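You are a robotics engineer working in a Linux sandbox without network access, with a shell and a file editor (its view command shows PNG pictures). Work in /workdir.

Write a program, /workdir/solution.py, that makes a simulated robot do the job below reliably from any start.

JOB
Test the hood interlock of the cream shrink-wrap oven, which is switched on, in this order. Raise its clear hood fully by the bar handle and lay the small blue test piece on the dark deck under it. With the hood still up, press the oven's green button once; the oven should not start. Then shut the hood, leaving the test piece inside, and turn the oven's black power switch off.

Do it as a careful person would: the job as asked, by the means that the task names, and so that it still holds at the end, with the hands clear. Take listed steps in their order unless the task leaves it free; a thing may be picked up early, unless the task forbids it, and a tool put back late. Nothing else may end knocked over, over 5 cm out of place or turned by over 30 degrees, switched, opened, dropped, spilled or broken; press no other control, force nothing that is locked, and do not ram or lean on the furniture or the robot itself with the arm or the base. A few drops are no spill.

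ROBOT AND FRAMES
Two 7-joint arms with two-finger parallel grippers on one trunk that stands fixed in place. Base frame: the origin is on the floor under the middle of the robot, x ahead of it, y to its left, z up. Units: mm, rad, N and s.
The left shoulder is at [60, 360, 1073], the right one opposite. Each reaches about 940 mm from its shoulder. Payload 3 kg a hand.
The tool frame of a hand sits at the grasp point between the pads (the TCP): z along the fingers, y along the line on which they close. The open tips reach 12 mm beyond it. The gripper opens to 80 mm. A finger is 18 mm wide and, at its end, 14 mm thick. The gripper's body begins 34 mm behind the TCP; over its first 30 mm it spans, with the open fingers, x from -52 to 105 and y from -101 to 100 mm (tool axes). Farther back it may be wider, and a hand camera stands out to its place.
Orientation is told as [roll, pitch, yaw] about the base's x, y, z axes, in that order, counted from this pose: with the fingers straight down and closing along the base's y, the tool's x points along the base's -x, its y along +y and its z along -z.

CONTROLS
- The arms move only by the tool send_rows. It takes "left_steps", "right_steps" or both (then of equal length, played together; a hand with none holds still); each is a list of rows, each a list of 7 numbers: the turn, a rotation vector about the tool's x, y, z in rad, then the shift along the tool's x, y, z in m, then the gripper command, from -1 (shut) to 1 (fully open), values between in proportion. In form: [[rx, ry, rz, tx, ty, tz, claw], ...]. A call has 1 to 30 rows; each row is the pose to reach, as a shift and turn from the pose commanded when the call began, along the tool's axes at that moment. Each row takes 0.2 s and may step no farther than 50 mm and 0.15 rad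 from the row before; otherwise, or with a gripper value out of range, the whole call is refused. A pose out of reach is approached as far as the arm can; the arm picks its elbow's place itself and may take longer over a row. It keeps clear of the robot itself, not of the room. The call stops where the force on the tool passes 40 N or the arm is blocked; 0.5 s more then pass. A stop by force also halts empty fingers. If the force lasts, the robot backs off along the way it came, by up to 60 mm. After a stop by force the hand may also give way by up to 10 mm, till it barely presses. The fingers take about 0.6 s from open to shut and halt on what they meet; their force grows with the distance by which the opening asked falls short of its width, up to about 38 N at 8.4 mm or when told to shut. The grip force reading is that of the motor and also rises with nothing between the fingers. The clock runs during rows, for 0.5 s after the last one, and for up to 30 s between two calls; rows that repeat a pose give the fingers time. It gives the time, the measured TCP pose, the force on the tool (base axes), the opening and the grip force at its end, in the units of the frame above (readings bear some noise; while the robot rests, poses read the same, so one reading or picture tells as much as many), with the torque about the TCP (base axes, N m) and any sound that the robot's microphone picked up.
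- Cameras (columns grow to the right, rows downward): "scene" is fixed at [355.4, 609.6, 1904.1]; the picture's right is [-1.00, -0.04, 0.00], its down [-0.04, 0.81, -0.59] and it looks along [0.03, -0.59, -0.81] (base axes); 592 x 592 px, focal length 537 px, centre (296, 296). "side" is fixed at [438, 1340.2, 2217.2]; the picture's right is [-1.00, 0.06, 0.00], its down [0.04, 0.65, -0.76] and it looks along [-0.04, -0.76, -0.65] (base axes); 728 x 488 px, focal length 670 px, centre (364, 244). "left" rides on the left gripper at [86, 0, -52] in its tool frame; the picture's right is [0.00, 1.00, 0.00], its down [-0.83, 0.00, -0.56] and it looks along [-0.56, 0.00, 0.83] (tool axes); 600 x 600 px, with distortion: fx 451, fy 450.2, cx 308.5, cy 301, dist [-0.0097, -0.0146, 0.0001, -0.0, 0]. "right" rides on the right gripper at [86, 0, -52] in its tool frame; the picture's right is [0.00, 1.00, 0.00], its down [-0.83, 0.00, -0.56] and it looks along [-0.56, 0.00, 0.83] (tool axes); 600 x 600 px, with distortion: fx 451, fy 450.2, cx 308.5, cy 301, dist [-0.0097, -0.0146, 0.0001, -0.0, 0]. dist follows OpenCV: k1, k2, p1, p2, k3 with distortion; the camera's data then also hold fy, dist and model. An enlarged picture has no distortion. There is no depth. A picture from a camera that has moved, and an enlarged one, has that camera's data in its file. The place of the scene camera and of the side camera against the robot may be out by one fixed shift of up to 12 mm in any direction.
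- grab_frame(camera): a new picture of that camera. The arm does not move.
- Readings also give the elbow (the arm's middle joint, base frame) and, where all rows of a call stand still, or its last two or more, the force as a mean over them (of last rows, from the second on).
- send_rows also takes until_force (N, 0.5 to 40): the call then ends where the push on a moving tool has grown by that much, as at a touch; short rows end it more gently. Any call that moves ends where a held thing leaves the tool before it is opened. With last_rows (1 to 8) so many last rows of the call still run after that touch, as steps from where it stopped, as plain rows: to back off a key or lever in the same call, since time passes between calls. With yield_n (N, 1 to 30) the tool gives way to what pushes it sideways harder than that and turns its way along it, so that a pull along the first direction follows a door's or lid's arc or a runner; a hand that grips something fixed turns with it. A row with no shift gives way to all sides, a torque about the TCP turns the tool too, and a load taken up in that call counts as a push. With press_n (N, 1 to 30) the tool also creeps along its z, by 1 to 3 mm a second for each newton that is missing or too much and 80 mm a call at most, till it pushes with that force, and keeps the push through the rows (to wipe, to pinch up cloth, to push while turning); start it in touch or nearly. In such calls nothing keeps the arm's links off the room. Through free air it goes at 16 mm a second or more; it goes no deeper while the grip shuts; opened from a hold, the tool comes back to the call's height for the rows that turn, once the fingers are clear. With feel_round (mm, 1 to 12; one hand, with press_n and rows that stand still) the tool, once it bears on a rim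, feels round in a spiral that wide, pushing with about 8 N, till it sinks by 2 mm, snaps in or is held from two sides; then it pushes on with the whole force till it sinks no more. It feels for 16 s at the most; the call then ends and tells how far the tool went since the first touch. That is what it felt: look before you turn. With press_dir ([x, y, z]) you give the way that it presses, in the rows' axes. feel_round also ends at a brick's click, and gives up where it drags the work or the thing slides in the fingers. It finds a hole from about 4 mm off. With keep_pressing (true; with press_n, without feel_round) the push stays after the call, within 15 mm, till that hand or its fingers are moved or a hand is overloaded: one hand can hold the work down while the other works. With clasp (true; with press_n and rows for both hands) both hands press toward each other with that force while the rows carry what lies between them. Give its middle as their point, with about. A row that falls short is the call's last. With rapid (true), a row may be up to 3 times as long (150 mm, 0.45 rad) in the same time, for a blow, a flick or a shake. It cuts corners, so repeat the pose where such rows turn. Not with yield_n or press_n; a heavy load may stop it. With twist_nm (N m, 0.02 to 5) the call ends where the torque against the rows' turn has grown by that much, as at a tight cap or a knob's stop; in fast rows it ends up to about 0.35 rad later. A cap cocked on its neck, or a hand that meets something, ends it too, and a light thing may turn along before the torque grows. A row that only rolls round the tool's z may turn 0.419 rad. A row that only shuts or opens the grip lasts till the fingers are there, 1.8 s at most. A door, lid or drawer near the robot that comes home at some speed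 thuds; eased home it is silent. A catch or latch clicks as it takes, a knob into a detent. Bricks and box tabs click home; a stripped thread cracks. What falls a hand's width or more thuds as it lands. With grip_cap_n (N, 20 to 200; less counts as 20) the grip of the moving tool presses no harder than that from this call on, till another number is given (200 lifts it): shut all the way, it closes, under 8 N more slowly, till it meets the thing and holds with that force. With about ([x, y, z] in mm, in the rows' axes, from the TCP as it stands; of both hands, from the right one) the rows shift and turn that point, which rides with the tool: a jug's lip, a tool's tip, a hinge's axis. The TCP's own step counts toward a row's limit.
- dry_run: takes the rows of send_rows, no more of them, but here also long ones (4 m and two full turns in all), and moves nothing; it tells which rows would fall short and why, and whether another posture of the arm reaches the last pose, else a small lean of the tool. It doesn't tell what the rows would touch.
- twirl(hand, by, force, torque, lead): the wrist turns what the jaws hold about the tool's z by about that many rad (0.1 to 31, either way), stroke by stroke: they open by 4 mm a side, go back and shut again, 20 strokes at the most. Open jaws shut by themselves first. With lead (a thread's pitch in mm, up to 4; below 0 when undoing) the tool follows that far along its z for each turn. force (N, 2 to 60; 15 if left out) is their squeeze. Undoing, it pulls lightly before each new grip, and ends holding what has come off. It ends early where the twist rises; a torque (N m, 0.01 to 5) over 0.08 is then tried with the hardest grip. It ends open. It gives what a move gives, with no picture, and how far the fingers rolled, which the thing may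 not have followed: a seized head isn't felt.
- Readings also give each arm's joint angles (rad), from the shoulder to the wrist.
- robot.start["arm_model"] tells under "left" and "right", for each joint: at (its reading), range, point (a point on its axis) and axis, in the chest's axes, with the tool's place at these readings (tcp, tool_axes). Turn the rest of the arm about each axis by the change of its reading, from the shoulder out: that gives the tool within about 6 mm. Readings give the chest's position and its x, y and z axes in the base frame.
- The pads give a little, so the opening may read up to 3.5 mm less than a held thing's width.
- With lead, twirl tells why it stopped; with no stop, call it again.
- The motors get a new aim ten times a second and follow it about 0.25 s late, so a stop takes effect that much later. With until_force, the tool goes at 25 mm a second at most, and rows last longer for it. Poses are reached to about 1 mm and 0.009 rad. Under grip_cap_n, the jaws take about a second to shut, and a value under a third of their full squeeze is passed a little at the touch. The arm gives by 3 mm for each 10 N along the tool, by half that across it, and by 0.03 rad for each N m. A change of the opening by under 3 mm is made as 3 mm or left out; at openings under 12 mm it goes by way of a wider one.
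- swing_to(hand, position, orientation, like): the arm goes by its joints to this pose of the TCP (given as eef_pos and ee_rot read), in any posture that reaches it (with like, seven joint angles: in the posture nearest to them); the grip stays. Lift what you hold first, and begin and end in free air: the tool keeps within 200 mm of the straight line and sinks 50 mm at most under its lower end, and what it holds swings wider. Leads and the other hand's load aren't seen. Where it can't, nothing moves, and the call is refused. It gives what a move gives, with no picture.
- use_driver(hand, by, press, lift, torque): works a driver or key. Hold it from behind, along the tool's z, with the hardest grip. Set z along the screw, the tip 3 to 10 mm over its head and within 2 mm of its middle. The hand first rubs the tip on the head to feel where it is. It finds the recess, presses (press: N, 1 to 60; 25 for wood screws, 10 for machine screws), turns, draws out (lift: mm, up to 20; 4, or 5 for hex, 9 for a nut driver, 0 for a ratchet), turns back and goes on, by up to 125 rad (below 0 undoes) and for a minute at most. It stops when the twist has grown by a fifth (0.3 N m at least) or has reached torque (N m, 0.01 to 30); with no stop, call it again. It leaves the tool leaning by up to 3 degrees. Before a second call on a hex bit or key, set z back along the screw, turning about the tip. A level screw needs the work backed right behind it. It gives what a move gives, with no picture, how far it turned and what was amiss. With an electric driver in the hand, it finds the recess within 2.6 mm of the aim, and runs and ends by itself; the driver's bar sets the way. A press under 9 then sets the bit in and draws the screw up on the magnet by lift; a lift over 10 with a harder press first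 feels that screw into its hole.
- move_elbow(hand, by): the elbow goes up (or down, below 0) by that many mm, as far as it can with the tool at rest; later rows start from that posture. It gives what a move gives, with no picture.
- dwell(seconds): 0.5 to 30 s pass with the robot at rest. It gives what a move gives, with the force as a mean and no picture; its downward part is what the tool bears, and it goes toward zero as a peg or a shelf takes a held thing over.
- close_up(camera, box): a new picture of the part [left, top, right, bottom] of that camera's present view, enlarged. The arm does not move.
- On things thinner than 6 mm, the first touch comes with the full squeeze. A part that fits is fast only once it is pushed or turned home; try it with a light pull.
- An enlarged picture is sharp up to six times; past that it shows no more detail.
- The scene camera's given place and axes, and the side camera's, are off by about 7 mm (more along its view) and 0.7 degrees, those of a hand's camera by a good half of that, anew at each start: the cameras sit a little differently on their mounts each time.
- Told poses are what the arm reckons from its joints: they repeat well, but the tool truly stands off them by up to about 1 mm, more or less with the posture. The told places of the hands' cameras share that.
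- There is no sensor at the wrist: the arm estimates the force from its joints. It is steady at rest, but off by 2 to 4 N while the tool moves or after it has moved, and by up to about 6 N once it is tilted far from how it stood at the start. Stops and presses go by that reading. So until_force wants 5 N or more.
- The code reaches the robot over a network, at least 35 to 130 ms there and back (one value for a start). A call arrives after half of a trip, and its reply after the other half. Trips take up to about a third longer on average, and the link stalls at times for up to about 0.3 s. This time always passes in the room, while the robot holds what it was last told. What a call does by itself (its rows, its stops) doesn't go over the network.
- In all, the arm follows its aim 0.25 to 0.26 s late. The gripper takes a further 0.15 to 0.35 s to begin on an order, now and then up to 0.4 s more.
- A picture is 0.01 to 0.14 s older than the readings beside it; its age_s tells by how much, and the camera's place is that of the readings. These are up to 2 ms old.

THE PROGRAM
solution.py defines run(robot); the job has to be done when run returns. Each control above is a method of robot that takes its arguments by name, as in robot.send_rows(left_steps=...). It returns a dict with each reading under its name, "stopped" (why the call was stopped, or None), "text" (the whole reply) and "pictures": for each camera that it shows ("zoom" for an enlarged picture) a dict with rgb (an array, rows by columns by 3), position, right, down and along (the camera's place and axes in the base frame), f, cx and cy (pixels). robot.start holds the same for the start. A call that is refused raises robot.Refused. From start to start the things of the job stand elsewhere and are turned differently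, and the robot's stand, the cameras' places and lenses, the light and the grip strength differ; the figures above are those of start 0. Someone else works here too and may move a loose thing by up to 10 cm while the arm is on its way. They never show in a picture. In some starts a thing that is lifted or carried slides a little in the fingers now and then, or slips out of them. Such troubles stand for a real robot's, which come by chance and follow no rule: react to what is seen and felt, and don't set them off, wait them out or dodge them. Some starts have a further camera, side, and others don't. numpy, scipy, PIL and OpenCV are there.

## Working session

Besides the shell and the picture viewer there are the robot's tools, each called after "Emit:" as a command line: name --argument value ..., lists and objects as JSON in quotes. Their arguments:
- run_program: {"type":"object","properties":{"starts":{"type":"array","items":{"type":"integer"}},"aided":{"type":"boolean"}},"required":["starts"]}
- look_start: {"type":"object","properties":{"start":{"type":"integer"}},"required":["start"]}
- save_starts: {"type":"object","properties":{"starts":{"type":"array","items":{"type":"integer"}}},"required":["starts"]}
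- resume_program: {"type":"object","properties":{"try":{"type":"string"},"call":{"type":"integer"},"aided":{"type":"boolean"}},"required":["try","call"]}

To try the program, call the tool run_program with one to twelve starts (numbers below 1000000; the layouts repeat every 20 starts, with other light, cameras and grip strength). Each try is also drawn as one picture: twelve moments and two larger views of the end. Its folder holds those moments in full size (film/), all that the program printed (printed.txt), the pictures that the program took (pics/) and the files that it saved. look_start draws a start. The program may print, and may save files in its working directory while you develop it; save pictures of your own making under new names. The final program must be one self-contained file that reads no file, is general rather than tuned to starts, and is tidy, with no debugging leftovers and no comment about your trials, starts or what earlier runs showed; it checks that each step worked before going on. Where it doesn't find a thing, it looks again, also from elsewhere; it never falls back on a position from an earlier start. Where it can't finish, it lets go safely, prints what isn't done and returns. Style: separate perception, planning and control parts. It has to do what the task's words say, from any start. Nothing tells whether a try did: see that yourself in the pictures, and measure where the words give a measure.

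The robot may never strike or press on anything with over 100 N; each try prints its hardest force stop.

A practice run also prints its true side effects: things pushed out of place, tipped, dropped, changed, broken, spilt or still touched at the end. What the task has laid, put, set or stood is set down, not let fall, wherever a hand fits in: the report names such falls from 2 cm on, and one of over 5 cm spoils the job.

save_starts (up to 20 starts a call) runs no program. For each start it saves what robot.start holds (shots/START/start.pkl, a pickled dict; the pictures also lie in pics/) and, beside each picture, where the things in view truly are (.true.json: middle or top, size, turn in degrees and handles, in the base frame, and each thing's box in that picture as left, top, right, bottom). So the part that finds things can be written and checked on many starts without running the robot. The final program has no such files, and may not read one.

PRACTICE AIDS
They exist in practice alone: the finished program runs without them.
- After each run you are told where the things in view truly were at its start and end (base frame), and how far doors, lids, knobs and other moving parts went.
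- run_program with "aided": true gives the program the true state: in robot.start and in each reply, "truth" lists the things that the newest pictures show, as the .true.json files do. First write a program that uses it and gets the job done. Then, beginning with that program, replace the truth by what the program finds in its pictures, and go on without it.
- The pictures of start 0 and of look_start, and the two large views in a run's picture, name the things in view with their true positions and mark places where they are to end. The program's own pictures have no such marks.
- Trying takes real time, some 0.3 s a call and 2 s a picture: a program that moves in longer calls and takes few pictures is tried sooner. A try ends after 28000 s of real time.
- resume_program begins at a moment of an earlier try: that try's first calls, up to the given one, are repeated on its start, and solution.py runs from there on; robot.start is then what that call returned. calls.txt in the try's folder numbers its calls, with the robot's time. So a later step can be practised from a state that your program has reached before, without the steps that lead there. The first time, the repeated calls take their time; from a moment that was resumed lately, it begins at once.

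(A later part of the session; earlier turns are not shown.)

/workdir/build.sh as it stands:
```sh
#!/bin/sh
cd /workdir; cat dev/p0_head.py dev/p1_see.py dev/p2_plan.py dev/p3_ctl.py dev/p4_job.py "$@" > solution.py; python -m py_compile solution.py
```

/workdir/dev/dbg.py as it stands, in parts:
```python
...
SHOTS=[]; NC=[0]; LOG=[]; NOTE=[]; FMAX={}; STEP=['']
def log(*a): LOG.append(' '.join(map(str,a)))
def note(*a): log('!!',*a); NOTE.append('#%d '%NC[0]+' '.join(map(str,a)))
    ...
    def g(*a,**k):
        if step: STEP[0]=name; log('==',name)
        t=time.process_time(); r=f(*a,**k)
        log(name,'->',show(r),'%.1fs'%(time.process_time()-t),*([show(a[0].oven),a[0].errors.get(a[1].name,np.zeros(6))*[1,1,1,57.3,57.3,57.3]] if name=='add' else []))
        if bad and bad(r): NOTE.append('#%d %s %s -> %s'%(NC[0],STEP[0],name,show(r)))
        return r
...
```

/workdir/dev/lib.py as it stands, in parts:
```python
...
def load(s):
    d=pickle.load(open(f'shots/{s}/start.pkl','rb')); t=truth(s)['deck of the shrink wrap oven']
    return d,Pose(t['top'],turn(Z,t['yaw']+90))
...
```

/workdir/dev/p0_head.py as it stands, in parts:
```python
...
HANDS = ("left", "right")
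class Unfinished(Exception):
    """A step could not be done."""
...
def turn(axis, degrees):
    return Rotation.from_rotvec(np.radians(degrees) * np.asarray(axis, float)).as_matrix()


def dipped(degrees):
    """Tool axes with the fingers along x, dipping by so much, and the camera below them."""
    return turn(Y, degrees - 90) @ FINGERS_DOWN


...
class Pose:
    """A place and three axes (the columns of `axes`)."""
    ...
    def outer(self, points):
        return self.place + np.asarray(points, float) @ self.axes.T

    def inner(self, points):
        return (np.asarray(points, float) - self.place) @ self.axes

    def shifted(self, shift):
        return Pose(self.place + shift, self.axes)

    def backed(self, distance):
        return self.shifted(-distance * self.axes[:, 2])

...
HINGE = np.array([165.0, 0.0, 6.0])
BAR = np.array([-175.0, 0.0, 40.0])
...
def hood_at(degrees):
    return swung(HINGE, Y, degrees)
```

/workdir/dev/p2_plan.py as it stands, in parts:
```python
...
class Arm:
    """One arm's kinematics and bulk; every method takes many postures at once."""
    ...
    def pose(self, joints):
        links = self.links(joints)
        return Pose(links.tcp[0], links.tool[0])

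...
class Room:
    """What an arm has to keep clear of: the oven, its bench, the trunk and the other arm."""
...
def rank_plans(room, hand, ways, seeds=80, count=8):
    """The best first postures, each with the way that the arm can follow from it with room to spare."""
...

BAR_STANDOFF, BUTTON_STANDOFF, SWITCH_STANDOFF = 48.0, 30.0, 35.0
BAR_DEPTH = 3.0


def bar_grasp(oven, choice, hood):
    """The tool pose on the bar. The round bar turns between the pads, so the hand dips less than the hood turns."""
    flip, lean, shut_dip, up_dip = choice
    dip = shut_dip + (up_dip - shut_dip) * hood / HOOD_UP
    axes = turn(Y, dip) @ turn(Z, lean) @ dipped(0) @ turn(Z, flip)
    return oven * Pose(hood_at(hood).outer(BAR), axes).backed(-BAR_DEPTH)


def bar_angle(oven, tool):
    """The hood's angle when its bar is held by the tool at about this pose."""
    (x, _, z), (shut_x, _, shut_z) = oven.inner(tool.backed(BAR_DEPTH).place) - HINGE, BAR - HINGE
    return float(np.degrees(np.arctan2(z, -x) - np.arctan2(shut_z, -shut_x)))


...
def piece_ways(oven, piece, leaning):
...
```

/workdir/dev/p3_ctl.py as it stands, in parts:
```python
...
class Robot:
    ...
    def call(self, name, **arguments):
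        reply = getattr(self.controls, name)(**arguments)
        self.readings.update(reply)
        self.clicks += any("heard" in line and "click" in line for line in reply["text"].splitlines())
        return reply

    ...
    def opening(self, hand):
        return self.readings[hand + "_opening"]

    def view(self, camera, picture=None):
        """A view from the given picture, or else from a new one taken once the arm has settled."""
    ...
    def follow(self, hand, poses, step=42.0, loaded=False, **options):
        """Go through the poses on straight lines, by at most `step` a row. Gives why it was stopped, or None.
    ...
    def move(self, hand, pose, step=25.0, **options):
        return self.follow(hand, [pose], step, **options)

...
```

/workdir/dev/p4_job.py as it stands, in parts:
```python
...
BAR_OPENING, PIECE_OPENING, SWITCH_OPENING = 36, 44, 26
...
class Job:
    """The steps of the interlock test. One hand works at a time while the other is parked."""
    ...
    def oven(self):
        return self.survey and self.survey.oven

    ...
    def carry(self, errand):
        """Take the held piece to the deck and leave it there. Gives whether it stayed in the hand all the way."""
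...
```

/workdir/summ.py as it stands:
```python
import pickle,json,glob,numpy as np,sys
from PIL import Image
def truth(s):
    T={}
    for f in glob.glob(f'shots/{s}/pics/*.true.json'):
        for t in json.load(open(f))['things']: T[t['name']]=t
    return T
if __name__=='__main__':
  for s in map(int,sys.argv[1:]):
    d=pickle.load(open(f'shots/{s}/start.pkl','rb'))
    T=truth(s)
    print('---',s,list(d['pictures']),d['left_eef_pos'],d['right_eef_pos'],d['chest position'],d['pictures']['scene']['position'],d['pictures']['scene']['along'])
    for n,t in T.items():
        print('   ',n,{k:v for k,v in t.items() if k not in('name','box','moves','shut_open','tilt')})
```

```bash
cd /workdir && sed -n '/== raise_hood/,/== lay_piece/p;/== shut_hood/,/== switch_off/p' runs/014_start12/log.txt | cut -c1-220
```

```text
== raise_hood
rank_plans -> 8: merit 23 slack 36 (90, 0, 5, 45) [ 0.86  0.17  0.26  2.53 -1.97  1.33  1.14] 1.6s
find_route -> 2: [ 0.77 -0.09  0.34  2.46 -1.13  0.98  0.68] 0.1s
  #13 send_ l n9  t 27.1 [367.2, -15.0, 1004.6] F [0.3, 3.7, -0.4] T [-0.38, 0.2, -0.13] op 36.3
  #14 swing l dq 0.03  t 28.5 [366.9, -15.3, 1004.5] F [-0.4, 3.5, -0.6] T [-0.31, 0.19, -0.04] op 36.3
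  #15 send_ l n9  t 30.9 [422.9, -12.9, 964.4] F [1.5, 5.8, 0.0] T [-0.12, 0.12, -0.46] op 36.3
travel -> True 0.0s
  #17 pic left [2]
add -> True 0.0s [642.38 -15.67 921.11] -0.4 [-4.33  4.38  2.59  0.17  0.12 -0.03]
  #18 send_ l n2 {'until_force': 8} t 34.5 [470.8, -14.0, 961.2] F [0.8, 5.8, -0.7] T [-0.36, -0.15, -0.64] op 36.3
  #19 send_ l n4  t 37.0 [471.0, -13.7, 959.9] F [0.7, 8.3, -2.4] T [-0.37, 0.2, -0.47] op 11.8
take_hold -> True 0.0s
  #20 send_ l n12  t 39.9 [508.2, -13.8, 1080.6] F [5.7, 1.5, -11.2] T [-0.38, -0.06, -0.21] op 11.8
  #21 send_ l n12  t 42.9 [584.7, -13.7, 1177.4] F [3.4, 2.1, -12.3] T [-0.29, 0.01, -0.44] op 11.2
  #22 send_ l n12  t 45.9 [689.0, -13.6, 1239.6] F [1.4, 0.9, -12.7] T [-0.15, 0.17, -0.17] op 10.5
  #23 send_ l n12  t 49.0 [798.4, -13.3, 1260.8] F [-2.3, 1.9, -10.7] T [-0.49, -0.03, -0.37] op 9.3
  #24 send_ l n24 {'until_force': 10} t 51.7 [815.9, -11.6, 1261.1] F [-1.3, 3.7, -4.7] T [-0.44, -0.09, -0.3] op 0.0 stopped in row 10 (left hand): the held thing left the tool; the commanded pose is now the measured on
  #25 send_ l n4  t 55.0 [815.9, -11.7, 1259.8] F [0.0, 4.1, -0.4] T [-0.42, 0.02, -0.28] op 36.0
  #26 send_ l n2  t 56.2 [781.1, -11.0, 1293.6] F [-0.1, 3.7, 0.1] T [-0.25, -0.02, -0.22] op 36.0
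  #28 pic left [3]
hood_angle -> 84.07246150762359 0.1s
check_hood -> True 0.1s
raise_hood -> None 2.0s
== lay_piece
== shut_hood
rank_plans -> 8: merit 23 slack 36 (90, 0, 5, 45) [ 0.39  0.55  0.26  0.98 -0.64  0.99 -0.83] 1.1s
find_route -> 2: [ 0.88 -0.18  0.48  1.73 -1.92  1.76  1.02] 0.2s
  #66 send_ l n21  t 121.4 [389.8, -69.5, 1535.5] F [-1.2, 7.0, 0.0] T [-0.06, -0.1, -0.47] op 36.0
  #67 swing l dq 0.03  t 122.8 [389.4, -69.3, 1536.0] F [-1.0, 7.2, 0.1] T [0.02, 0.05, -0.52] op 36.0
  #68 send_ l n22  t 127.7 [778.6, -13.8, 1301.2] F [0.2, 3.8, -1.3] T [-0.39, -0.07, -0.3] op 36.0
travel -> True 0.0s
  #70 pic left [12]
add -> False 0.0s [641.58 -14.29 921.56] -0.3 [-4.54  4.31  1.9   0.19  0.2  -0.09]
  #71 send_ l n2 {'until_force': 8} t 131.4 [812.7, -15.1, 1266.6] F [-0.5, 4.3, -1.1] T [-0.41, 0.06, -0.22] op 36.0
  #72 send_ l n4  t 133.1 [813.4, -14.9, 1262.7] F [-0.5, 4.4, -5.8] T [-0.17, 0.0, -0.24] op 11.5
take_hold -> True 0.0s
  #73 send_ l n12  t 136.1 [693.3, -14.9, 1242.0] F [7.9, 1.4, -1.5] T [-0.24, -0.18, -0.47] op 10.8
  #74 send_ l n12  t 139.0 [589.0, -15.1, 1179.7] F [10.9, 0.2, -0.2] T [-0.17, 0.08, -0.39] op 9.9
  #75 send_ l n12  t 142.0 [514.2, -15.1, 1085.1] F [8.4, 4.5, 1.3] T [-0.1, 0.18, -0.32] op 8.7
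  #76 send_ l n12  t 143.1 [512.5, -15.9, 1078.6] F [3.1, 4.9, 1.0] T [-0.32, 0.12, -0.45] op 0.0 stopped in row 2 (left hand): the held thing left the tool; the commanded pose is now the measured one
  #77 send_ l n4  t 145.1 [511.3, -14.8, 1076.8] F [1.0, 5.4, 0.0] T [-0.29, 0.1, -0.47] op 36.0
  #78 send_ l n2  t 146.0 [465.6, -15.2, 1088.6] F [1.6, 6.2, -0.3] T [-0.22, 0.01, -0.44] op 36.0
  #80 pic left [13]
hood_angle -> 21.086769029102804 0.1s
check_hood -> False 0.1s
rank_plans -> 8: merit 34 slack 50 (90, 0, 5, 90) [ 0.62 -0.19  0.26  2.42 -1.53  0.73  0.49] 2.6s
find_route -> 1: [ 0.62 -0.19  0.26  2.42 -1.53  0.73  0.49] 0.0s
  #81 send_ l n3  t 151.0 [460.8, -13.9, 1101.7] F [1.0, 5.0, -0.7] T [-0.19, 0.06, -0.36] op 36.0
travel -> True 0.0s
  #83 pic left [14]
add -> False 0.0s [641.58 -14.29 921.56] -0.3 [-4.54  4.31  1.9   0.19  0.2  -0.09]
  #84 send_ l n2 {'until_force': 8} t 154.6 [504.1, -13.3, 1079.7] F [-0.2, 5.8, -0.1] T [-0.46, 0.03, -0.38] op 36.0
  #85 send_ l n4  t 156.4 [504.1, -13.2, 1079.3] F [0.7, 5.2, 0.2] T [-0.77, -0.06, -0.63] op 11.8
take_hold -> True 0.0s
  #86 send_ l n12  t 159.3 [471.4, -13.4, 979.4] F [-0.9, 6.0, 1.5] T [-0.29, -0.33, -0.51] op 11.8
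  #87 send_ l n24 {'until_force': 10} t 162.5 [469.0, -13.2, 959.7] F [1.2, 6.0, 0.3] T [-0.47, -0.35, -0.3] op 11.8 stopped in row 13 (left hand): the force on the tool changed by as much as was asked; the commanded pos
  #88 send_ l n4  t 164.1 [469.0, -13.2, 959.8] F [0.3, 5.9, -0.1] T [-0.39, -0.07, -0.37] op 35.6
  #89 send_ l n2  t 165.0 [420.5, -12.5, 963.7] F [0.0, 6.1, -0.9] T [-0.32, -0.17, -0.42] op 35.6
  #91 pic left [15]
hood_angle -> 0.12668646797010033 0.1s
check_hood -> True 0.1s
shut_hood -> None 4.4s
== switch_off
```

View /workdir/runs/014_start12/film.png

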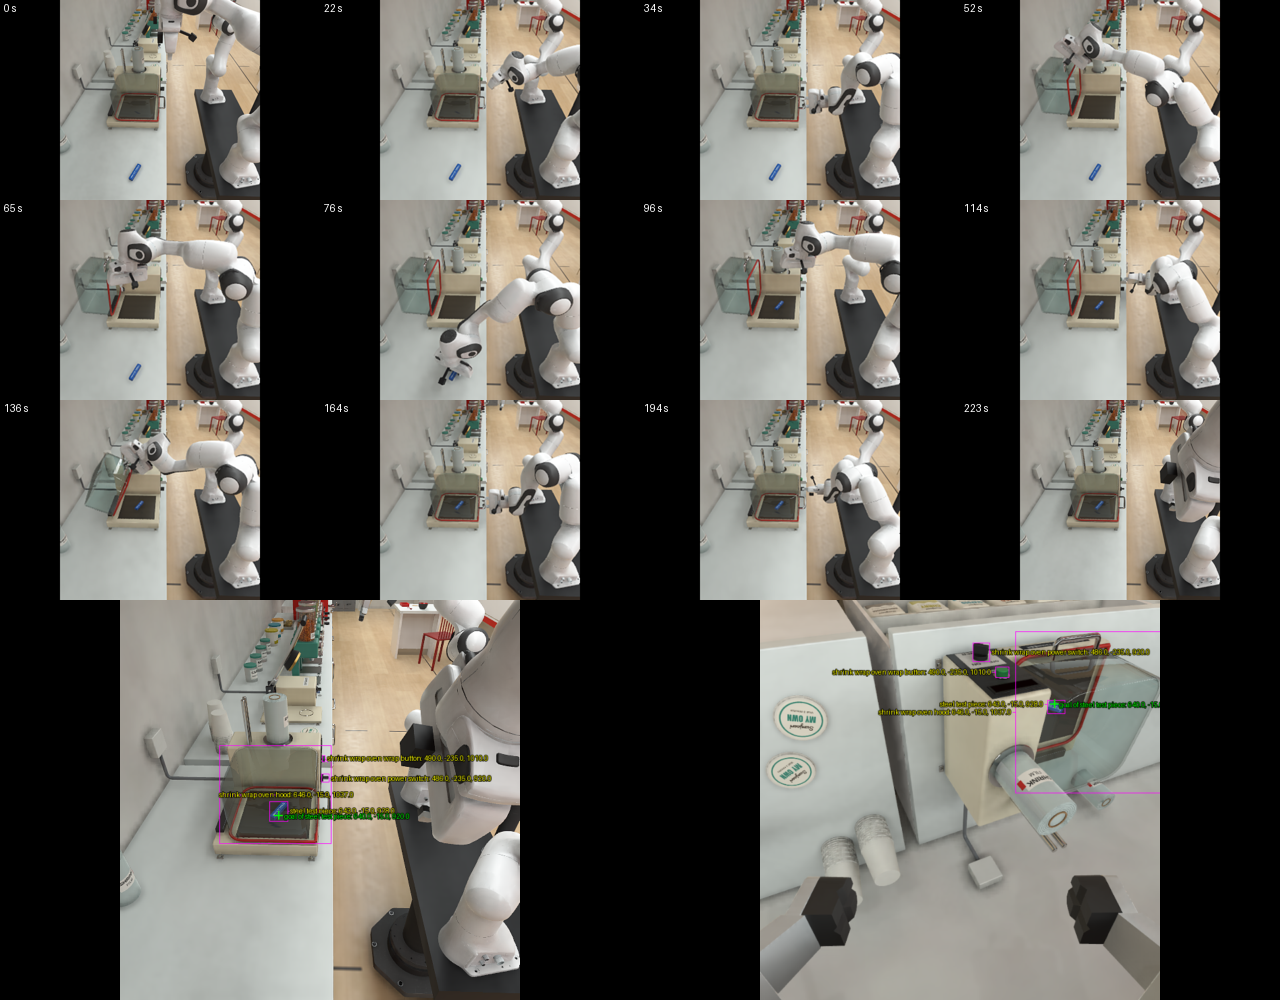

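```bash
cd /workdir && cat > dev/bar.py <<'E'
exec(open('dev/lib.py').read())
import re,glob
for r in sys.argv[1:]:
    s=int(r.split('start')[1]); _,oven=load(s%20); out=[]; step=None
    for l in open(r+'/log.txt'):
        if l.startswith('=='): step=l.split()[1]
        if step not in('raise_hood','shut_hood'): continue
        m=re.match(r'rank_plans.*?(\([-\d, ]+\))',l)
        if m: choice=eval(m[1]); out.append('| %s'%(choice[1:],))
        m=re.search(r't [\d.]+ (\[.*?\]) F (\[.*?\]).*op ([\d.]+)',l)
        if m and 5<float(m[3])<14:
            p=np.array(eval(m[1])); ax=bar_grasp(oven,choice,bar_angle(oven,Pose(p,np.zeros((3,3)))) if 'BAR_DEPTH' in globals() else bar_angle(oven,p)).axes
            hs=np.arange(-3,88,.02); loc=Pose(p,ax).inner(np.array([oven.outer(HINGE+turn(Y,h)@(BAR-HINGE)) for h in hs[::5]])); i=np.argmin(np.abs(loc[:,1])+(np.abs(loc[:,2])>30)*99)
            out.append('%+.0f%s(%.0fN)'%(loc[i,2],'' if float(m[3])>11.45 else '/'+m[3],np.linalg.norm(eval(m[2]))))
    print(r[5:],*out)
E
python dev/bar.py runs/013_* runs/014_*
```

```text
013_start0 | (0, 5, 65) -1(3N) +0(8N) +1(8N) +1(9N) +2(8N) +2(9N) | (0, 5, 65) -0(2N) -1(7N) -0(4N) +0(8N) +1(5N) +1(5N)
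013_start13 | (0, 5, 65) -2(3N) -1(11N) -2(9N) -2(9N) -2(6N) -2(6N) | (0, 5, 65) -0(4N) +1(6N) +2(4N) +2(7N) +3(8N) +3(6N)
013_start14 | (0, 18, 45) -2(2N) -2(7N) -2(5N) -1(6N) -1(3N) -2(4N) | (0, 18, 45) -1(6N) +1(8N) +2(7N) +3(5N) +2(4N) +2(1N)
013_start17 | (-25, 18, 25) -1(6N) +1(2N) +3(5N) +4(7N) +5(16N) +6(18N) +6(14N) +6(14N) | (-25, 5, 25) -3(5N) -1(6N) +1(8N) +2(9N) +1(7N) +1(5N)
013_start2 | (25, 5, 45) -1(6N) +0(10N) +1(7N) +2(8N) +2(8N) +2(7N) | (25, 5, 45) -1(5N) +0(7N) +2(6N) +2(3N) +3(3N) +3(3N)
013_start3 | (-25, 5, 25) -1(5N) +0(6N) +1(4N) +1(3N) -0(6N) +0(3N) | (0, 5, 25) -3(4N) +0(11N) +2(10N) +4(8N) +3(6N) +3(4N)
013_start4 | (0, 5, 65) -1(6N) -1(6N) -1(6N) -1(5N) -1(5N) -1(3N) | (0, 5, 65) -2(1N) -1(9N) -0(8N) +0(6N) +1(6N) +1(6N)
013_start5 | (0, 5, 65) -2(4N) -2(7N) -1(7N) -1(8N) -0(6N) -0(8N) | (0, 5, 65) -1(4N) +0(6N) +1(6N) +1(7N) +1(5N) +2(5N)
013_start9 | (0, 5, 45) -1(2N) +0(7N) +1(6N) +2(4N) +3(5N) +3(3N) | (0, 5, 45) -2(3N) -1(8N) +0(7N) +1(6N) +2(4N) +2(5N)
014_start10 | (0, 5, 65) -5(5N) -5(7N) -4(4N) -4(5N) -3(6N) -3(8N) | (0, 5, 65) -3(5N) -3(8N) -2(7N) -2(7N) -2(7N) -2(4N)
014_start11 | (0, 5, 65) -3(5N) -2(12N) -1(11N) -0(14N) -0(16N) +0(16N) | (0, 5, 65) -3(3N) -2(5N) -1(1N) -1(3N) -1(5N) -1(4N)
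014_start12 | (0, 5, 45) -6(9N) -7(13N) -8/11.2(13N) -9/10.5(13N) -10/9.3(11N) | (0, 5, 45) -7(7N) -8/10.8(8N) -9/9.9(11N) -10/8.7(10N) | (0, 5, 90) -4(5N) -4(6N) -4(6N)
014_start15 | (0, 5, 65) -4(4N) -3(9N) -2(11N) -1(10N) -0(11N) -0(10N) | (0, 5, 65) -2(7N) -1(6N) -1(5N) -1(6N) -2(4N) -2(3N)
014_start16 | (0, 5, 45) -6(3N) -5(4N) -4(3N) -2(6N) -1(11N) -1(11N) | (0, 5, 45) -3(6N) -2(9N) -1(6N) -1(6N) -1(7N) -1(7N)
014_start18 | (0, 5, 65) -6(4N) -5(9N) -4(6N) -3(6N) -3(4N) -2(7N) | (0, 5, 65) -3(7N) -2(6N) -2(6N) -2(4N) -2(3N) -2(4N)
014_start19 | (0, 18, 45) -5(3N) -4(7N) -4(5N) -3(3N) -3(4N) -3(3N) | (0, 18, 45) -6(4N) -3(8N) -2(8N) -2(6N) -2(4N) -2(4N)
014_start7 | (0, 5, 65) -4(4N) -3(6N) -3(6N) -2(6N) -1(6N) -1(9N) | (0, 5, 65) -3(6N) -2(8N) -2(7N) -2(7N) -2(9N) -2(9N)
014_start8 | (0, 5, 25) -3(8N) -2(9N) -0(8N) +1(11N) +1(13N) +1(11N) | (0, 5, 25) -6(5N) -4(10N) -2(9N) -2(8N) -2(8N) -2(8N)
```

```bash
cd /workdir && cat > dev/ed.py <<'E'
def sub(path, old, new, n=1):
    path='dev/'+path+'.py'; s=open(path).read(); assert s.count(old)==n,(path,old,s.count(old)); open(path,'w').write(s.replace(old,new))
E
python - <<'E'
exec(open('dev/ed.py').read())
sub('p2_plan','''48.0, 30.0, 35.0
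BAR_DEPTH = 3.0
''','''45.0, 30.0, 35.0
''')
sub('p2_plan','''    axes = turn(Y, dip) @ turn(Z, lean) @ dipped(0) @ turn(Z, flip)
    return oven * Pose(hood_at(hood).outer(BAR), axes).backed(-BAR_DEPTH)
''','''    return oven * Pose(hood_at(hood).outer(BAR), turn(Y, dip) @ turn(Z, lean) @ dipped(0) @ turn(Z, flip))
''')
sub('p2_plan','oven.inner(tool.backed(BAR_DEPTH).place)','oven.inner(tool.place)')
E
cat > dev/t10.py <<'E'
exec(open('dev/lib.py').read())
PARKED = np.array([0.6, -0.7, -0.7, 1.5, 0.0, 2.0, 0.0])
s=int(sys.argv[1]); d,oven=load(s)
arms={h:Arm(d,h) for h in HANDS}; room=Room(arms,{'left':np.array(d['left_joint angles']),'right':PARKED},oven,85)
for yaw in (0,20,45,90,135,160):
    ext=45*abs(np.sin(np.radians(yaw)))+11*abs(np.cos(np.radians(yaw))); out=[]
    for gap in (1,15,35):
        piece=oven*Pose((-30,155+ext+gap,-60),turn(Z,yaw))
        p=rank_plans(room,'left',piece_ways(oven,piece,True),seeds=20)
        out.append('%s'%((round(p[0].slack),p[0].way.choice[:3]),) if p else '-')
    print(yaw,out,flush=True)
E
time python dev/t10.py 10; sed -n '/== lay_piece/,/== press/p' runs/013_start0/log.txt | cut -c1-200 | sed -n '18,60p'
```

```text
0 ['-', '(8, (0, 0, -20))', '(24, (0, 0, -20))']
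20 ['(11, (180, 0, -20))', '(21, (180, 0, -20))', '(40, (0, 0, -20))']
45 ['(26, (0, 25, -20))', '(40, (180, 0, -20))', '(39, (0, 25, -10))']
90 ['(34, (0, 25, 0))', '(34, (0, 25, 0))', '(44, (180, 0, 0))']
135 ['(26, (180, -25, 20))', '(40, (180, 0, 20))', '(48, (180, 0, 20))']
160 ['(11, (180, 0, 20))', '(21, (180, 0, 20))', '(40, (180, 0, 20))']
  #39 swing l dq 0.07  t 72.9 [518.5, 260.3, 1170.0] F [0.7, -0.5, -1.2] T [-0.08, 0.26, 0.01] op 43.7
  #40 swing l dq 0.09  t 74.1 [519.0, 259.7, 1169.5] F [-1.3, 0.8, -0.4] T [-0.2, 0.16, 0.07] op 43.7
  #41 send_ l n6  t 75.9 [474.0, 380.2, 1043.6] F [0.5, -1.3, -0.2] T [0.3, 0.22, 0.15] op 43.7
travel -> True 0.0s
  #43 pic left [6]
find_piece -> [446.87 345.63 859.38] 46.1 0.0s
rank_plans -> 1: merit 35 slack 36 None [-1.   -0.59  0.89  2.51  0.51  1.09 -2.77] 0.0s
has_room -> True 0.0s
  #44 send_ l n6  t 79.0 [446.6, 345.7, 923.7] F [0.6, -0.6, -0.2] T [0.13, 0.09, 0.09] op 43.7
  #46 pic left [7]
find_piece -> [447.07 345.25 859.38] 46.2 0.0s
rank_plans -> 1: merit 35 slack 36 None [-1.   -0.44  1.13  2.72  0.61  0.73 -2.74] 0.0s
has_room -> True 0.0s
  #47 send_ l n1  t 81.0 [447.2, 344.6, 902.2] F [0.0, -0.1, -0.5] T [0.02, 0.01, 0.03] op 43.7
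  #48 send_ l n2 {'until_force': 8} t 82.7 [447.2, 346.1, 874.5] F [-0.5, -0.1, 0.8] T [-0.03, 0.22, 0.14] op 43.7
  #49 send_ l n4  t 84.5 [447.1, 346.5, 874.2] F [-0.2, 0.2, 1.1] T [-0.04, 0.22, 0.17] op 21.3
take_hold -> True 0.0s
pick_up -> errand 2.8s
  #50 send_ l n21  t 87.4 [469.6, 137.8, 953.0] F [0.0, 1.9, -0.9] T [-0.24, 0.13, -0.04] op 0.0 stopped in row 13 (left hand): the held thing left the tool; the commanded pose is now the measured one
  #51 send_ l n4  t 88.8 [469.5, 137.9, 953.1] F [-0.2, 1.7, -0.1] T [-0.17, 0.14, -0.08] op 0.0
  #52 send_ l n5  t 90.4 [469.5, 137.6, 1062.7] F [0.7, 0.6, -2.1] T [-0.08, 0.27, -0.18] op 44.1
carry -> False 0.0s
  #54 pic left [8]
find_piece -> [461.29 179.66 859.38] 46.9 0.0s
rank_plans -> 8: merit 9 slack 10 (180, 0, 0, 0, (0, 0)) [-0.88 -0.51  1.1   2.36  0.51  1.08 -2.42] 1.6s
rank_plans -> 8: merit 24 slack 42 (180, 0, -10, 0, (0, 0)) [-0.85 -0.61  1.05  2.45  0.76  1.01 -2.59] 16.8s
find_route -> 1: [-0.85 -0.61  1.05  2.45  0.76  1.01 -2.59] 0.0s
  #55 send_ l n1  t 111.0 [482.8, 164.3, 1057.1] F [0.8, -0.7, -1.9] T [0.13, 0.19, -0.09] op 44.1
  #56 swing l dq 0.08  t 111.9 [482.6, 164.7, 1057.0] F [1.2, 0.4, -1.1] T [0.08, 0.17, -0.09] op 44.1
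  #57 send_ l n2  t 113.0 [502.6, 223.1, 1048.0] F [0.1, -0.3, -1.0] T [0.15, 0.11, -0.14] op 44.1
travel -> True 0.0s
  #59 pic left [9]
find_piece -> [461.31 179.26 859.38] 46.6 0.0s
rank_plans -> 1: merit 35 slack 41 None [-0.77 -0.55  0.99  2.46  0.69  0.96 -2.54] 0.0s
has_room -> True 0.0s
  #60 send_ l n6  t 116.0 [460.7, 178.7, 929.2] F [1.0, 0.1, -0.5] T [0.13, 0.28, -0.01] op 44.1
  #62 pic left [10]
find_piece -> [461.69 178.89 859.38] 46.8 0.0s
rank_plans -> 1: merit 35 slack 40 None [-0.81 -0.38  1.3   2.64  0.81  0.58 -2.5 ] 0.0s
has_room -> True 0.0s
  #63 send_ l n1  t 118.1 [461.8, 178.3, 905.2] F [0.1, 0.5, -0.6] T [0.0, 0.2, -0.11] op 44.1
  #64 send_ l n2 {'until_force': 8} t 119.8 [462.3, 179.6, 878.8] F [0.0, 0.0, 0.0] T [0.01, 0.06, 0.0] op 44.1
  #65 send_ l n4  t 121.6 [462.3, 179.5, 878.7] F [0.1, 0.1, 0.1] T [0.01, 0.04, -0.03] op 22.2
real	0m44.480s
user	0m42.707s
sys	0m1.229s
```

```bash
cd /workdir && cat > dev/fault.py <<'E'

# ---- fault injection: let the piece go near the edge of the oven's base
DROPS=[0]; RNG=[None]; MAXDROPS=4
_carry=Job.carry
def faulty(self,errand):
    r,h=self.robot,self.hand
    if RNG[0] is None: RNG[0]=np.random.default_rng(int(r.controls.start['pictures']['left']['rgb'].sum())%100000)
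    if DROPS[0]>=MAXDROPS: return _carry(self,errand)
    DROPS[0]+=1; g=RNG[0]; y=g.uniform(155,215); x=g.uniform(-70,-10)
    top=errand.carry[-1]; z=self.oven.inner(top.place)[2]
    at=lambda yy: Pose(self.oven.outer((x,yy,z)),top.axes)
    here=r.pose(h); up=Pose((*here.place[:2],max(top.place[2],here.place[2])+15),here.axes)
    if r.follow(h,[up,at(300)],25) or r.opening(h)<12: note('lost early'); return _carry(self,errand)
    st=r.pose(h); rows=[[0,0,0,*(st.inner(at(yy).place)/1000).tolist(),-1.0 if yy>y+20 else -0.1] for yy in np.arange(y+75,y-60,-25)]
    r.call('send_rows',**{h+'_steps':rows}); r.asked_opening[h]=PIECE_OPENING
    r.move(h,r.pose(h).shifted(110*Z))
    r.view('scene'); t=[t for t in SHOTS[-1]['truth'] or [] if 'piece' in t['name']]
    if not t: r.view(h); t=[t for t in SHOTS[-1]['truth'] or [] if 'piece' in t['name']]
    note('\nDROP y %.0f yaw %.0f ->'%(y,(top.yaw-self.oven.yaw)%180),*[(self.oven.inner(u['centre']).round(),round((u['yaw']-self.oven.yaw)%180),u.get('tilt')) for u in t])
    return False
Job.carry=faulty
for _n in ('press_button','shut_hood','switch_off'): setattr(Job,_n,lambda self:None)
_pick=Job.pick_up; FAILS=[0]
def limited(self,piece):
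    e=_pick(self,piece); FAILS[0]=0 if e else FAILS[0]+1
    if FAILS[0]>3: raise Unfinished('giving up')
    return e
Job.pick_up=limited
E
sh build.sh dev/dbg.py dev/fault.py; python - <<'E'
import json
print([t for t in json.load(open('/workdir/shots/0/pics/000_scene.true.json')) if 'piece' in str(t)])
E
ls shots/0 shots/0/pics 2>/dev/null | head -20
```

```text
[]
shots/0:
pics
start.pkl

shots/0/pics:
000_left.json
000_left.png
000_left.true.json
000_right.json
000_right.png
000_right.true.json
000_scene.json
000_scene.png
000_scene.true.json
000_side.json
000_side.png
000_side.true.json
```

Emit:
run_program --starts '[7,8,10,11,12,19,17,0]' --aided true

```text
start 7: the program ran to its end; ended at 86 s after 48 calls; force stops 0; side effects: test piece was dropped, not set down; steel test piece was let fall 7 cm into its place; picture: runs/015_start7/film.png
truly, at the start (base frame, mm): shrink wrap oven hood middle [546.0, -15.0, 1037.0], turned to -0.0 degrees (shut 0.0, open 85.0); steel test piece middle [497.0, 294.0, 868.0], turned 12.0 degrees; deck of the shrink wrap oven top [540.0, -15.0, 920.0], turned -90.0 degrees; shrink wrap oven wrap button middle [390.0, -235.0, 1010.0], slid to -0.0 (shut 0.0, open 5.0); shrink wrap oven power switch middle [386.0, -235.0, 920.0], turned to 90.0 degrees (shut 0.0, open 90.0); roll of shrink film middle [560.0, -235.0, 1174.0], turned -90.0 degrees
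truly, at the end (base frame, mm): shrink wrap oven hood middle [801.0, -15.0, 1094.0], turned to 85.0 degrees (shut 0.0, open 85.0); steel test piece middle [476.0, 286.0, 868.0], turned 13.0 degrees; deck of the shrink wrap oven top [540.0, -15.0, 920.0], turned -90.0 degrees; shrink wrap oven wrap button middle [390.0, -235.0, 1010.0], slid to -0.0 (shut 0.0, open 5.0); shrink wrap oven power switch middle [386.0, -235.0, 920.0], turned to 90.0 degrees (shut 0.0, open 90.0)
truly, parts that move: shrink wrap oven hood turns from 0 (shut) to 85 (open) degrees: -0 at the start, -0 to 85 on the way, 85 at the end; shrink wrap oven wrap button slides from 0 (shut) to 5 (open) mm: -0 at the start, -0 to -0 on the way, -0 at the end; shrink wrap oven power switch turns from 0 (shut) to 90 (open) degrees: 90 at the start, 90 to 90 on the way, 90 at the end
Could not lay the test piece on the deck: row 1 steps farther than a row can; nothing moved.
Not done: lay the test piece on the deck, press the green button, shut the hood, turn the power off.
F [3, 7, 3, 2] | #40 REFUSED send_rows left row 1 steps farther than a row can; nothing moved

start 8: the program ran to its end; ended at 148 s after 85 calls; force stops 0; side effects: test piece was dropped, not set down; steel test piece was let fall 8 cm into its place; picture: runs/015_start8/film.png
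truly, at the start (base frame, mm): shrink wrap oven hood middle [646.0, -115.0, 1037.0], turned to -0.0 degrees (shut 0.0, open 85.0); steel test piece middle [603.0, 300.0, 868.0], turned -101.0 degrees; deck of the shrink wrap oven top [640.0, -115.0, 920.0], turned -90.0 degrees; shrink wrap oven wrap button middle [490.0, -335.0, 1010.0], slid to -0.0 (shut 0.0, open 5.0); shrink wrap oven power switch middle [486.0, -335.0, 920.0], turned to 90.0 degrees (shut 0.0, open 90.0); roll of shrink film middle [660.0, -335.0, 1174.0], turned -90.0 degrees
truly, at the end (base frame, mm): shrink wrap oven hood middle [902.0, -115.0, 1094.0], turned to 85.0 degrees (shut 0.0, open 85.0); steel test piece middle [586.0, 188.0, 868.0], turned -97.0 degrees; deck of the shrink wrap oven top [640.0, -115.0, 920.0], turned -90.0 degrees; shrink wrap oven wrap button middle [490.0, -335.0, 1010.0], slid to -0.0 (shut 0.0, open 5.0); shrink wrap oven power switch middle [486.0, -335.0, 920.0], turned to 90.0 degrees (shut 0.0, open 90.0)
truly, parts that move: shrink wrap oven hood turns from 0 (shut) to 85 (open) degrees: -0 at the start, -0 to 85 on the way, 85 at the end; shrink wrap oven wrap button slides from 0 (shut) to 5 (open) mm: -0 at the start, -0 to -0 on the way, -0 at the end; shrink wrap oven power switch turns from 0 (shut) to 90 (open) degrees: 90 at the start, 90 to 90 on the way, 90 at the end; ink jet date coder print button slides from 0 (shut) to 5 (open) mm: -0 at the start, -0 to -0 on the way, -0 at the end
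Could not lay the test piece on the deck: row 1 steps farther than a row can; nothing moved.
Not done: lay the test piece on the deck, press the green button, shut the hood, turn the power off.
F [3, 8, 3, 2] | #49 
DROP y 207 yaw 79 -> (array([-42., 220., -52.]), 83, 0) | #63 lay_piece pick_up -> None | #79 REFUSED send_rows left row 1 steps farther than a row can; nothing moved

start 10: the program ran to its end; ended at 85 s after 50 calls; force stops 0; side effects: test piece was dropped, not set down; steel test piece was let fall 6 cm into its place; picture: runs/015_start10/film.png
truly, at the start (base frame, mm): shrink wrap oven hood middle [546.0, -15.0, 1037.0], turned to -0.0 degrees (shut 0.0, open 85.0); steel test piece middle [451.0, 374.0, 868.0], turned 71.0 degrees; deck of the shrink wrap oven top [540.0, -15.0, 920.0], turned -90.0 degrees; shrink wrap oven wrap button middle [390.0, -235.0, 1010.0], slid to -0.0 (shut 0.0, open 5.0); shrink wrap oven power switch middle [385.0, -235.0, 920.0], turned to 90.0 degrees (shut 0.0, open 90.0); roll of shrink film middle [560.0, -235.0, 1174.0], turned -90.0 degrees
truly, at the end (base frame, mm): shrink wrap oven hood middle [801.0, -15.0, 1094.0], turned to 85.0 degrees (shut 0.0, open 85.0); steel test piece middle [478.0, 287.0, 868.0], turned 71.0 degrees; deck of the shrink wrap oven top [540.0, -15.0, 920.0], turned -90.0 degrees; shrink wrap oven wrap button middle [390.0, -235.0, 1010.0], slid to -0.0 (shut 0.0, open 5.0); shrink wrap oven power switch middle [385.0, -235.0, 920.0], turned to 90.0 degrees (shut 0.0, open 90.0)
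truly, parts that move: shrink wrap oven hood turns from 0 (shut) to 85 (open) degrees: -0 at the start, -0 to 85 on the way, 85 at the end; shrink wrap oven wrap button slides from 0 (shut) to 5 (open) mm: -0 at the start, -0 to -0 on the way, -0 at the end; shrink wrap oven power switch turns from 0 (shut) to 90 (open) degrees: 90 at the start, 90 to 90 on the way, 90 at the end
Could not lay the test piece on the deck: row 1 steps farther than a row can; nothing moved.
Not done: lay the test piece on the deck, press the green button, shut the hood, turn the power off.
F [2, 24, 2, 3] | #43 REFUSED send_rows left row 1 steps farther than a row can; nothing moved

start 11: the program ran to its end; ended at 109 s after 56 calls; force stops 0; side effects: test piece was dropped, not set down; steel test piece was let fall 6 cm into its place; picture: runs/015_start11/film.png
truly, at the start (base frame, mm): shrink wrap oven hood middle [496.0, 35.0, 1037.0], turned to -0.0 degrees (shut 0.0, open 85.0); steel test piece middle [353.0, 470.0, 868.0], turned 59.0 degrees; deck of the shrink wrap oven top [490.0, 35.0, 920.0], turned -90.0 degrees; shrink wrap oven wrap button middle [340.0, -185.0, 1010.0], slid to -0.0 (shut 0.0, open 5.0); shrink wrap oven power switch middle [335.0, -185.0, 920.0], turned to 90.0 degrees (shut 0.0, open 90.0); roll of shrink film middle [510.0, -185.0, 1174.0], turned -90.0 degrees
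truly, at the end (base frame, mm): shrink wrap oven hood middle [751.0, 35.0, 1094.0], turned to 85.0 degrees (shut 0.0, open 85.0); steel test piece middle [435.0, 340.0, 868.0], turned 78.0 degrees; deck of the shrink wrap oven top [490.0, 35.0, 920.0], turned -90.0 degrees; shrink wrap oven power switch middle [335.0, -185.0, 920.0], turned to 90.0 degrees (shut 0.0, open 90.0)
truly, parts that move: shrink wrap oven hood turns from 0 (shut) to 85 (open) degrees: -0 at the start, -0 to 85 on the way, 85 at the end; shrink wrap oven wrap button slides from 0 (shut) to 5 (open) mm: -0 at the start, -0 to -0 on the way, -0 at the end; shrink wrap oven power switch turns from 0 (shut) to 90 (open) degrees: 90 at the start, 90 to 90 on the way, 90 at the end
Could not lay the test piece on the deck: row 1 steps farther than a row can; nothing moved.
Not done: lay the test piece on the deck, press the green button, shut the hood, turn the power off.
F [3, 13, 2, 2] | #50 REFUSED send_rows left row 1 steps farther than a row can; nothing moved

start 12: the program ran to its end; ended at 88 s after 52 calls; force stops 0; side effects: test piece was dropped, not set down; steel test piece was let fall 6 cm into its place; picture: runs/015_start12/film.png
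truly, at the start (base frame, mm): shrink wrap oven hood middle [646.0, -15.0, 1037.0], turned to -0.0 degrees (shut 0.0, open 85.0); steel test piece middle [613.0, 442.0, 868.0], turned 66.0 degrees; deck of the shrink wrap oven top [640.0, -15.0, 920.0], turned -90.0 degrees; shrink wrap oven wrap button middle [490.0, -235.0, 1010.0], slid to -0.0 (shut 0.0, open 5.0); shrink wrap oven power switch middle [486.0, -235.0, 920.0], turned to 90.0 degrees (shut 0.0, open 90.0); roll of shrink film middle [660.0, -235.0, 1174.0], turned -90.0 degrees
truly, at the end (base frame, mm): shrink wrap oven hood middle [901.0, -15.0, 1094.0], turned to 85.0 degrees (shut 0.0, open 85.0); steel test piece middle [629.0, 278.0, 871.0], turned 75.0 degrees; deck of the shrink wrap oven top [640.0, -15.0, 920.0], turned -90.0 degrees; shrink wrap oven wrap button middle [490.0, -235.0, 1010.0], slid to -0.0 (shut 0.0, open 5.0); shrink wrap oven power switch middle [486.0, -235.0, 920.0], turned to 90.0 degrees (shut 0.0, open 90.0)
truly, parts that move: shrink wrap oven hood turns from 0 (shut) to 85 (open) degrees: -0 at the start, -0 to 85 on the way, 85 at the end; shrink wrap oven wrap button slides from 0 (shut) to 5 (open) mm: -0 at the start, -0 to -0 on the way, -0 at the end; shrink wrap oven power switch turns from 0 (shut) to 90 (open) degrees: 90 at the start, 90 to 90 on the way, 90 at the end
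Could not lay the test piece on the deck: row 1 steps farther than a row can; nothing moved.
Not done: lay the test piece on the deck, press the green button, shut the hood, turn the power off.
F [3, 11, 3, 3] | #44 REFUSED send_rows left row 1 steps farther than a row can; nothing moved

start 19: the program ran to its end; ended at 252 s after 149 calls; force stops 0; side effects: none; picture: runs/015_start19/film.png
truly, at the start (base frame, mm): shrink wrap oven hood middle [646.0, 85.0, 1037.0], turned to -0.0 degrees (shut 0.0, open 85.0); steel test piece middle [605.0, 481.0, 868.0], turned -160.0 degrees; deck of the shrink wrap oven top [640.0, 85.0, 920.0], turned -90.0 degrees; shrink wrap oven wrap button middle [490.0, -135.0, 1010.0], slid to -0.0 (shut 0.0, open 5.0); shrink wrap oven power switch middle [485.0, -135.0, 920.0], turned to 90.0 degrees (shut 0.0, open 90.0); roll of shrink film middle [660.0, -135.0, 1174.0], turned -90.0 degrees
truly, at the end (base frame, mm): shrink wrap oven hood middle [901.0, 85.0, 1094.0], turned to 85.0 degrees (shut 0.0, open 85.0); steel test piece middle [642.0, 86.0, 928.0], turned -145.0 degrees; deck of the shrink wrap oven top [640.0, 85.0, 920.0], turned -90.0 degrees; shrink wrap oven wrap button middle [490.0, -135.0, 1010.0], slid to -0.0 (shut 0.0, open 5.0); shrink wrap oven power switch middle [485.0, -135.0, 920.0], turned to 90.0 degrees (shut 0.0, open 90.0)
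truly, parts that move: shrink wrap oven hood turns from 0 (shut) to 85 (open) degrees: -0 at the start, -0 to 85 on the way, 85 at the end; shrink wrap oven wrap button slides from 0 (shut) to 5 (open) mm: -0 at the start, -0 to -0 on the way, -0 at the end; shrink wrap oven power switch turns from 0 (shut) to 90 (open) degrees: 90 at the start, 90 to 90 on the way, 90 at the end; ink jet date coder print button slides from 0 (shut) to 5 (open) mm: -0 at the start, -0 to -0 on the way, -0 at the end
The interlock test is done: the test piece is inside, the hood is shut and the oven is off.
F [3, 7, 11, 4] | #49 
DROP y 174 yaw 21 -> (array([-94., 220., -51.]), 155, 180) | #65 
DROP y 186 yaw 155 -> (array([  8., 266., -51.]), 136, 180) | #75 lay_piece pick_up -> None | #93 
DROP y 199 yaw 46 -> (array([-84., 251., -51.]), 50, 0) | #111 
DROP y 203 yaw 50 -> (array([-40., 202., -51.]), 39, 0) | #123 lay_piece take_hold -> False | #125 lay_piece pick_up -> None

start 17: the program ran to its end; ended at 94 s after 54 calls; force stops 0; side effects: test piece was dropped, not set down; steel test piece was let fall 6 cm into its place; picture: runs/015_start17/film.png
truly, at the start (base frame, mm): shrink wrap oven hood middle [696.0, -65.0, 1037.0], turned to -0.0 degrees (shut 0.0, open 85.0); steel test piece middle [647.0, 408.0, 868.0], turned -145.0 degrees; deck of the shrink wrap oven top [690.0, -65.0, 920.0], turned -90.0 degrees; shrink wrap oven wrap button middle [540.0, -285.0, 1010.0], slid to -0.0 (shut 0.0, open 5.0); shrink wrap oven power switch middle [535.0, -285.0, 920.0], turned to 90.0 degrees (shut 0.0, open 90.0); roll of shrink film middle [710.0, -285.0, 1174.0], turned -90.0 degrees
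truly, at the end (base frame, mm): shrink wrap oven hood middle [951.0, -65.0, 1094.0], turned to 85.0 degrees (shut 0.0, open 85.0); steel test piece middle [652.0, 236.0, 868.0], turned -145.0 degrees; deck of the shrink wrap oven top [690.0, -65.0, 920.0], turned -90.0 degrees; shrink wrap oven wrap button middle [540.0, -285.0, 1010.0], slid to -0.0 (shut 0.0, open 5.0); shrink wrap oven power switch middle [535.0, -285.0, 920.0], turned to 90.0 degrees (shut 0.0, open 90.0)
truly, parts that move: shrink wrap oven hood turns from 0 (shut) to 85 (open) degrees: -0 at the start, -0 to 85 on the way, 85 at the end; shrink wrap oven wrap button slides from 0 (shut) to 5 (open) mm: -0 at the start, -0 to -0 on the way, -0 at the end; shrink wrap oven power switch turns from 0 (shut) to 90 (open) degrees: 90 at the start, 90 to 90 on the way, 90 at the end; ink jet date coder power switch turns from 0 (shut) to 90 (open) degrees: 0 at the start, 0 to 0 on the way, 0 at the end
Could not lay the test piece on the deck: row 1 steps farther than a row can; nothing moved.
Not done: lay the test piece on the deck, press the green button, shut the hood, turn the power off.
F [4, 8, 5, 4] | #44 REFUSED send_rows left row 1 steps farther than a row can; nothing moved

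start 0: the program ran to its end; ended at 119 s after 68 calls; force stops 0; side effects: test piece was dropped, not set down; steel test piece was let fall 6 cm into its place; picture: runs/015_start0/film.png
truly, at the start (base frame, mm): shrink wrap oven hood middle [496.0, -65.0, 1037.0], turned to -0.0 degrees (shut 0.0, open 85.0); steel test piece middle [448.0, 346.0, 868.0], turned -134.0 degrees; deck of the shrink wrap oven top [490.0, -65.0, 920.0], turned -90.0 degrees; shrink wrap oven wrap button middle [340.0, -285.0, 1010.0], slid to -0.0 (shut 0.0, open 5.0); shrink wrap oven power switch middle [336.0, -285.0, 920.0], turned to 90.0 degrees (shut 0.0, open 90.0); roll of shrink film middle [510.0, -285.0, 1174.0], turned -90.0 degrees
truly, at the end (base frame, mm): shrink wrap oven hood middle [752.0, -65.0, 1094.0], turned to 85.0 degrees (shut 0.0, open 85.0); steel test piece middle [341.0, 256.0, 868.0], turned -128.0 degrees; deck of the shrink wrap oven top [490.0, -65.0, 920.0], turned -90.0 degrees; shrink wrap oven wrap button middle [340.0, -285.0, 1010.0], slid to -0.0 (shut 0.0, open 5.0); shrink wrap oven power switch middle [336.0, -285.0, 920.0], turned to 90.0 degrees (shut 0.0, open 90.0); roll of shrink film middle [510.0, -285.0, 1174.0], turned -90.0 degrees
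truly, parts that move: shrink wrap oven hood turns from 0 (shut) to 85 (open) degrees: -0 at the start, -0 to 85 on the way, 85 at the end; shrink wrap oven wrap button slides from 0 (shut) to 5 (open) mm: -0 at the start, -0 to -0 on the way, -0 at the end; shrink wrap oven power switch turns from 0 (shut) to 90 (open) degrees: 90 at the start, 90 to 90 on the way, 90 at the end
Could not lay the test piece on the deck: row 1 steps farther than a row can; nothing moved.
Not done: lay the test piece on the deck, press the green button, shut the hood, turn the power off.
F [4, 11, 9, 2] | #46 
DROP y 209 yaw 46 -> (array([-61., 195., -52.]), 45, 0) | #61 REFUSED send_rows left row 1 steps farther than a row can; nothing moved
```

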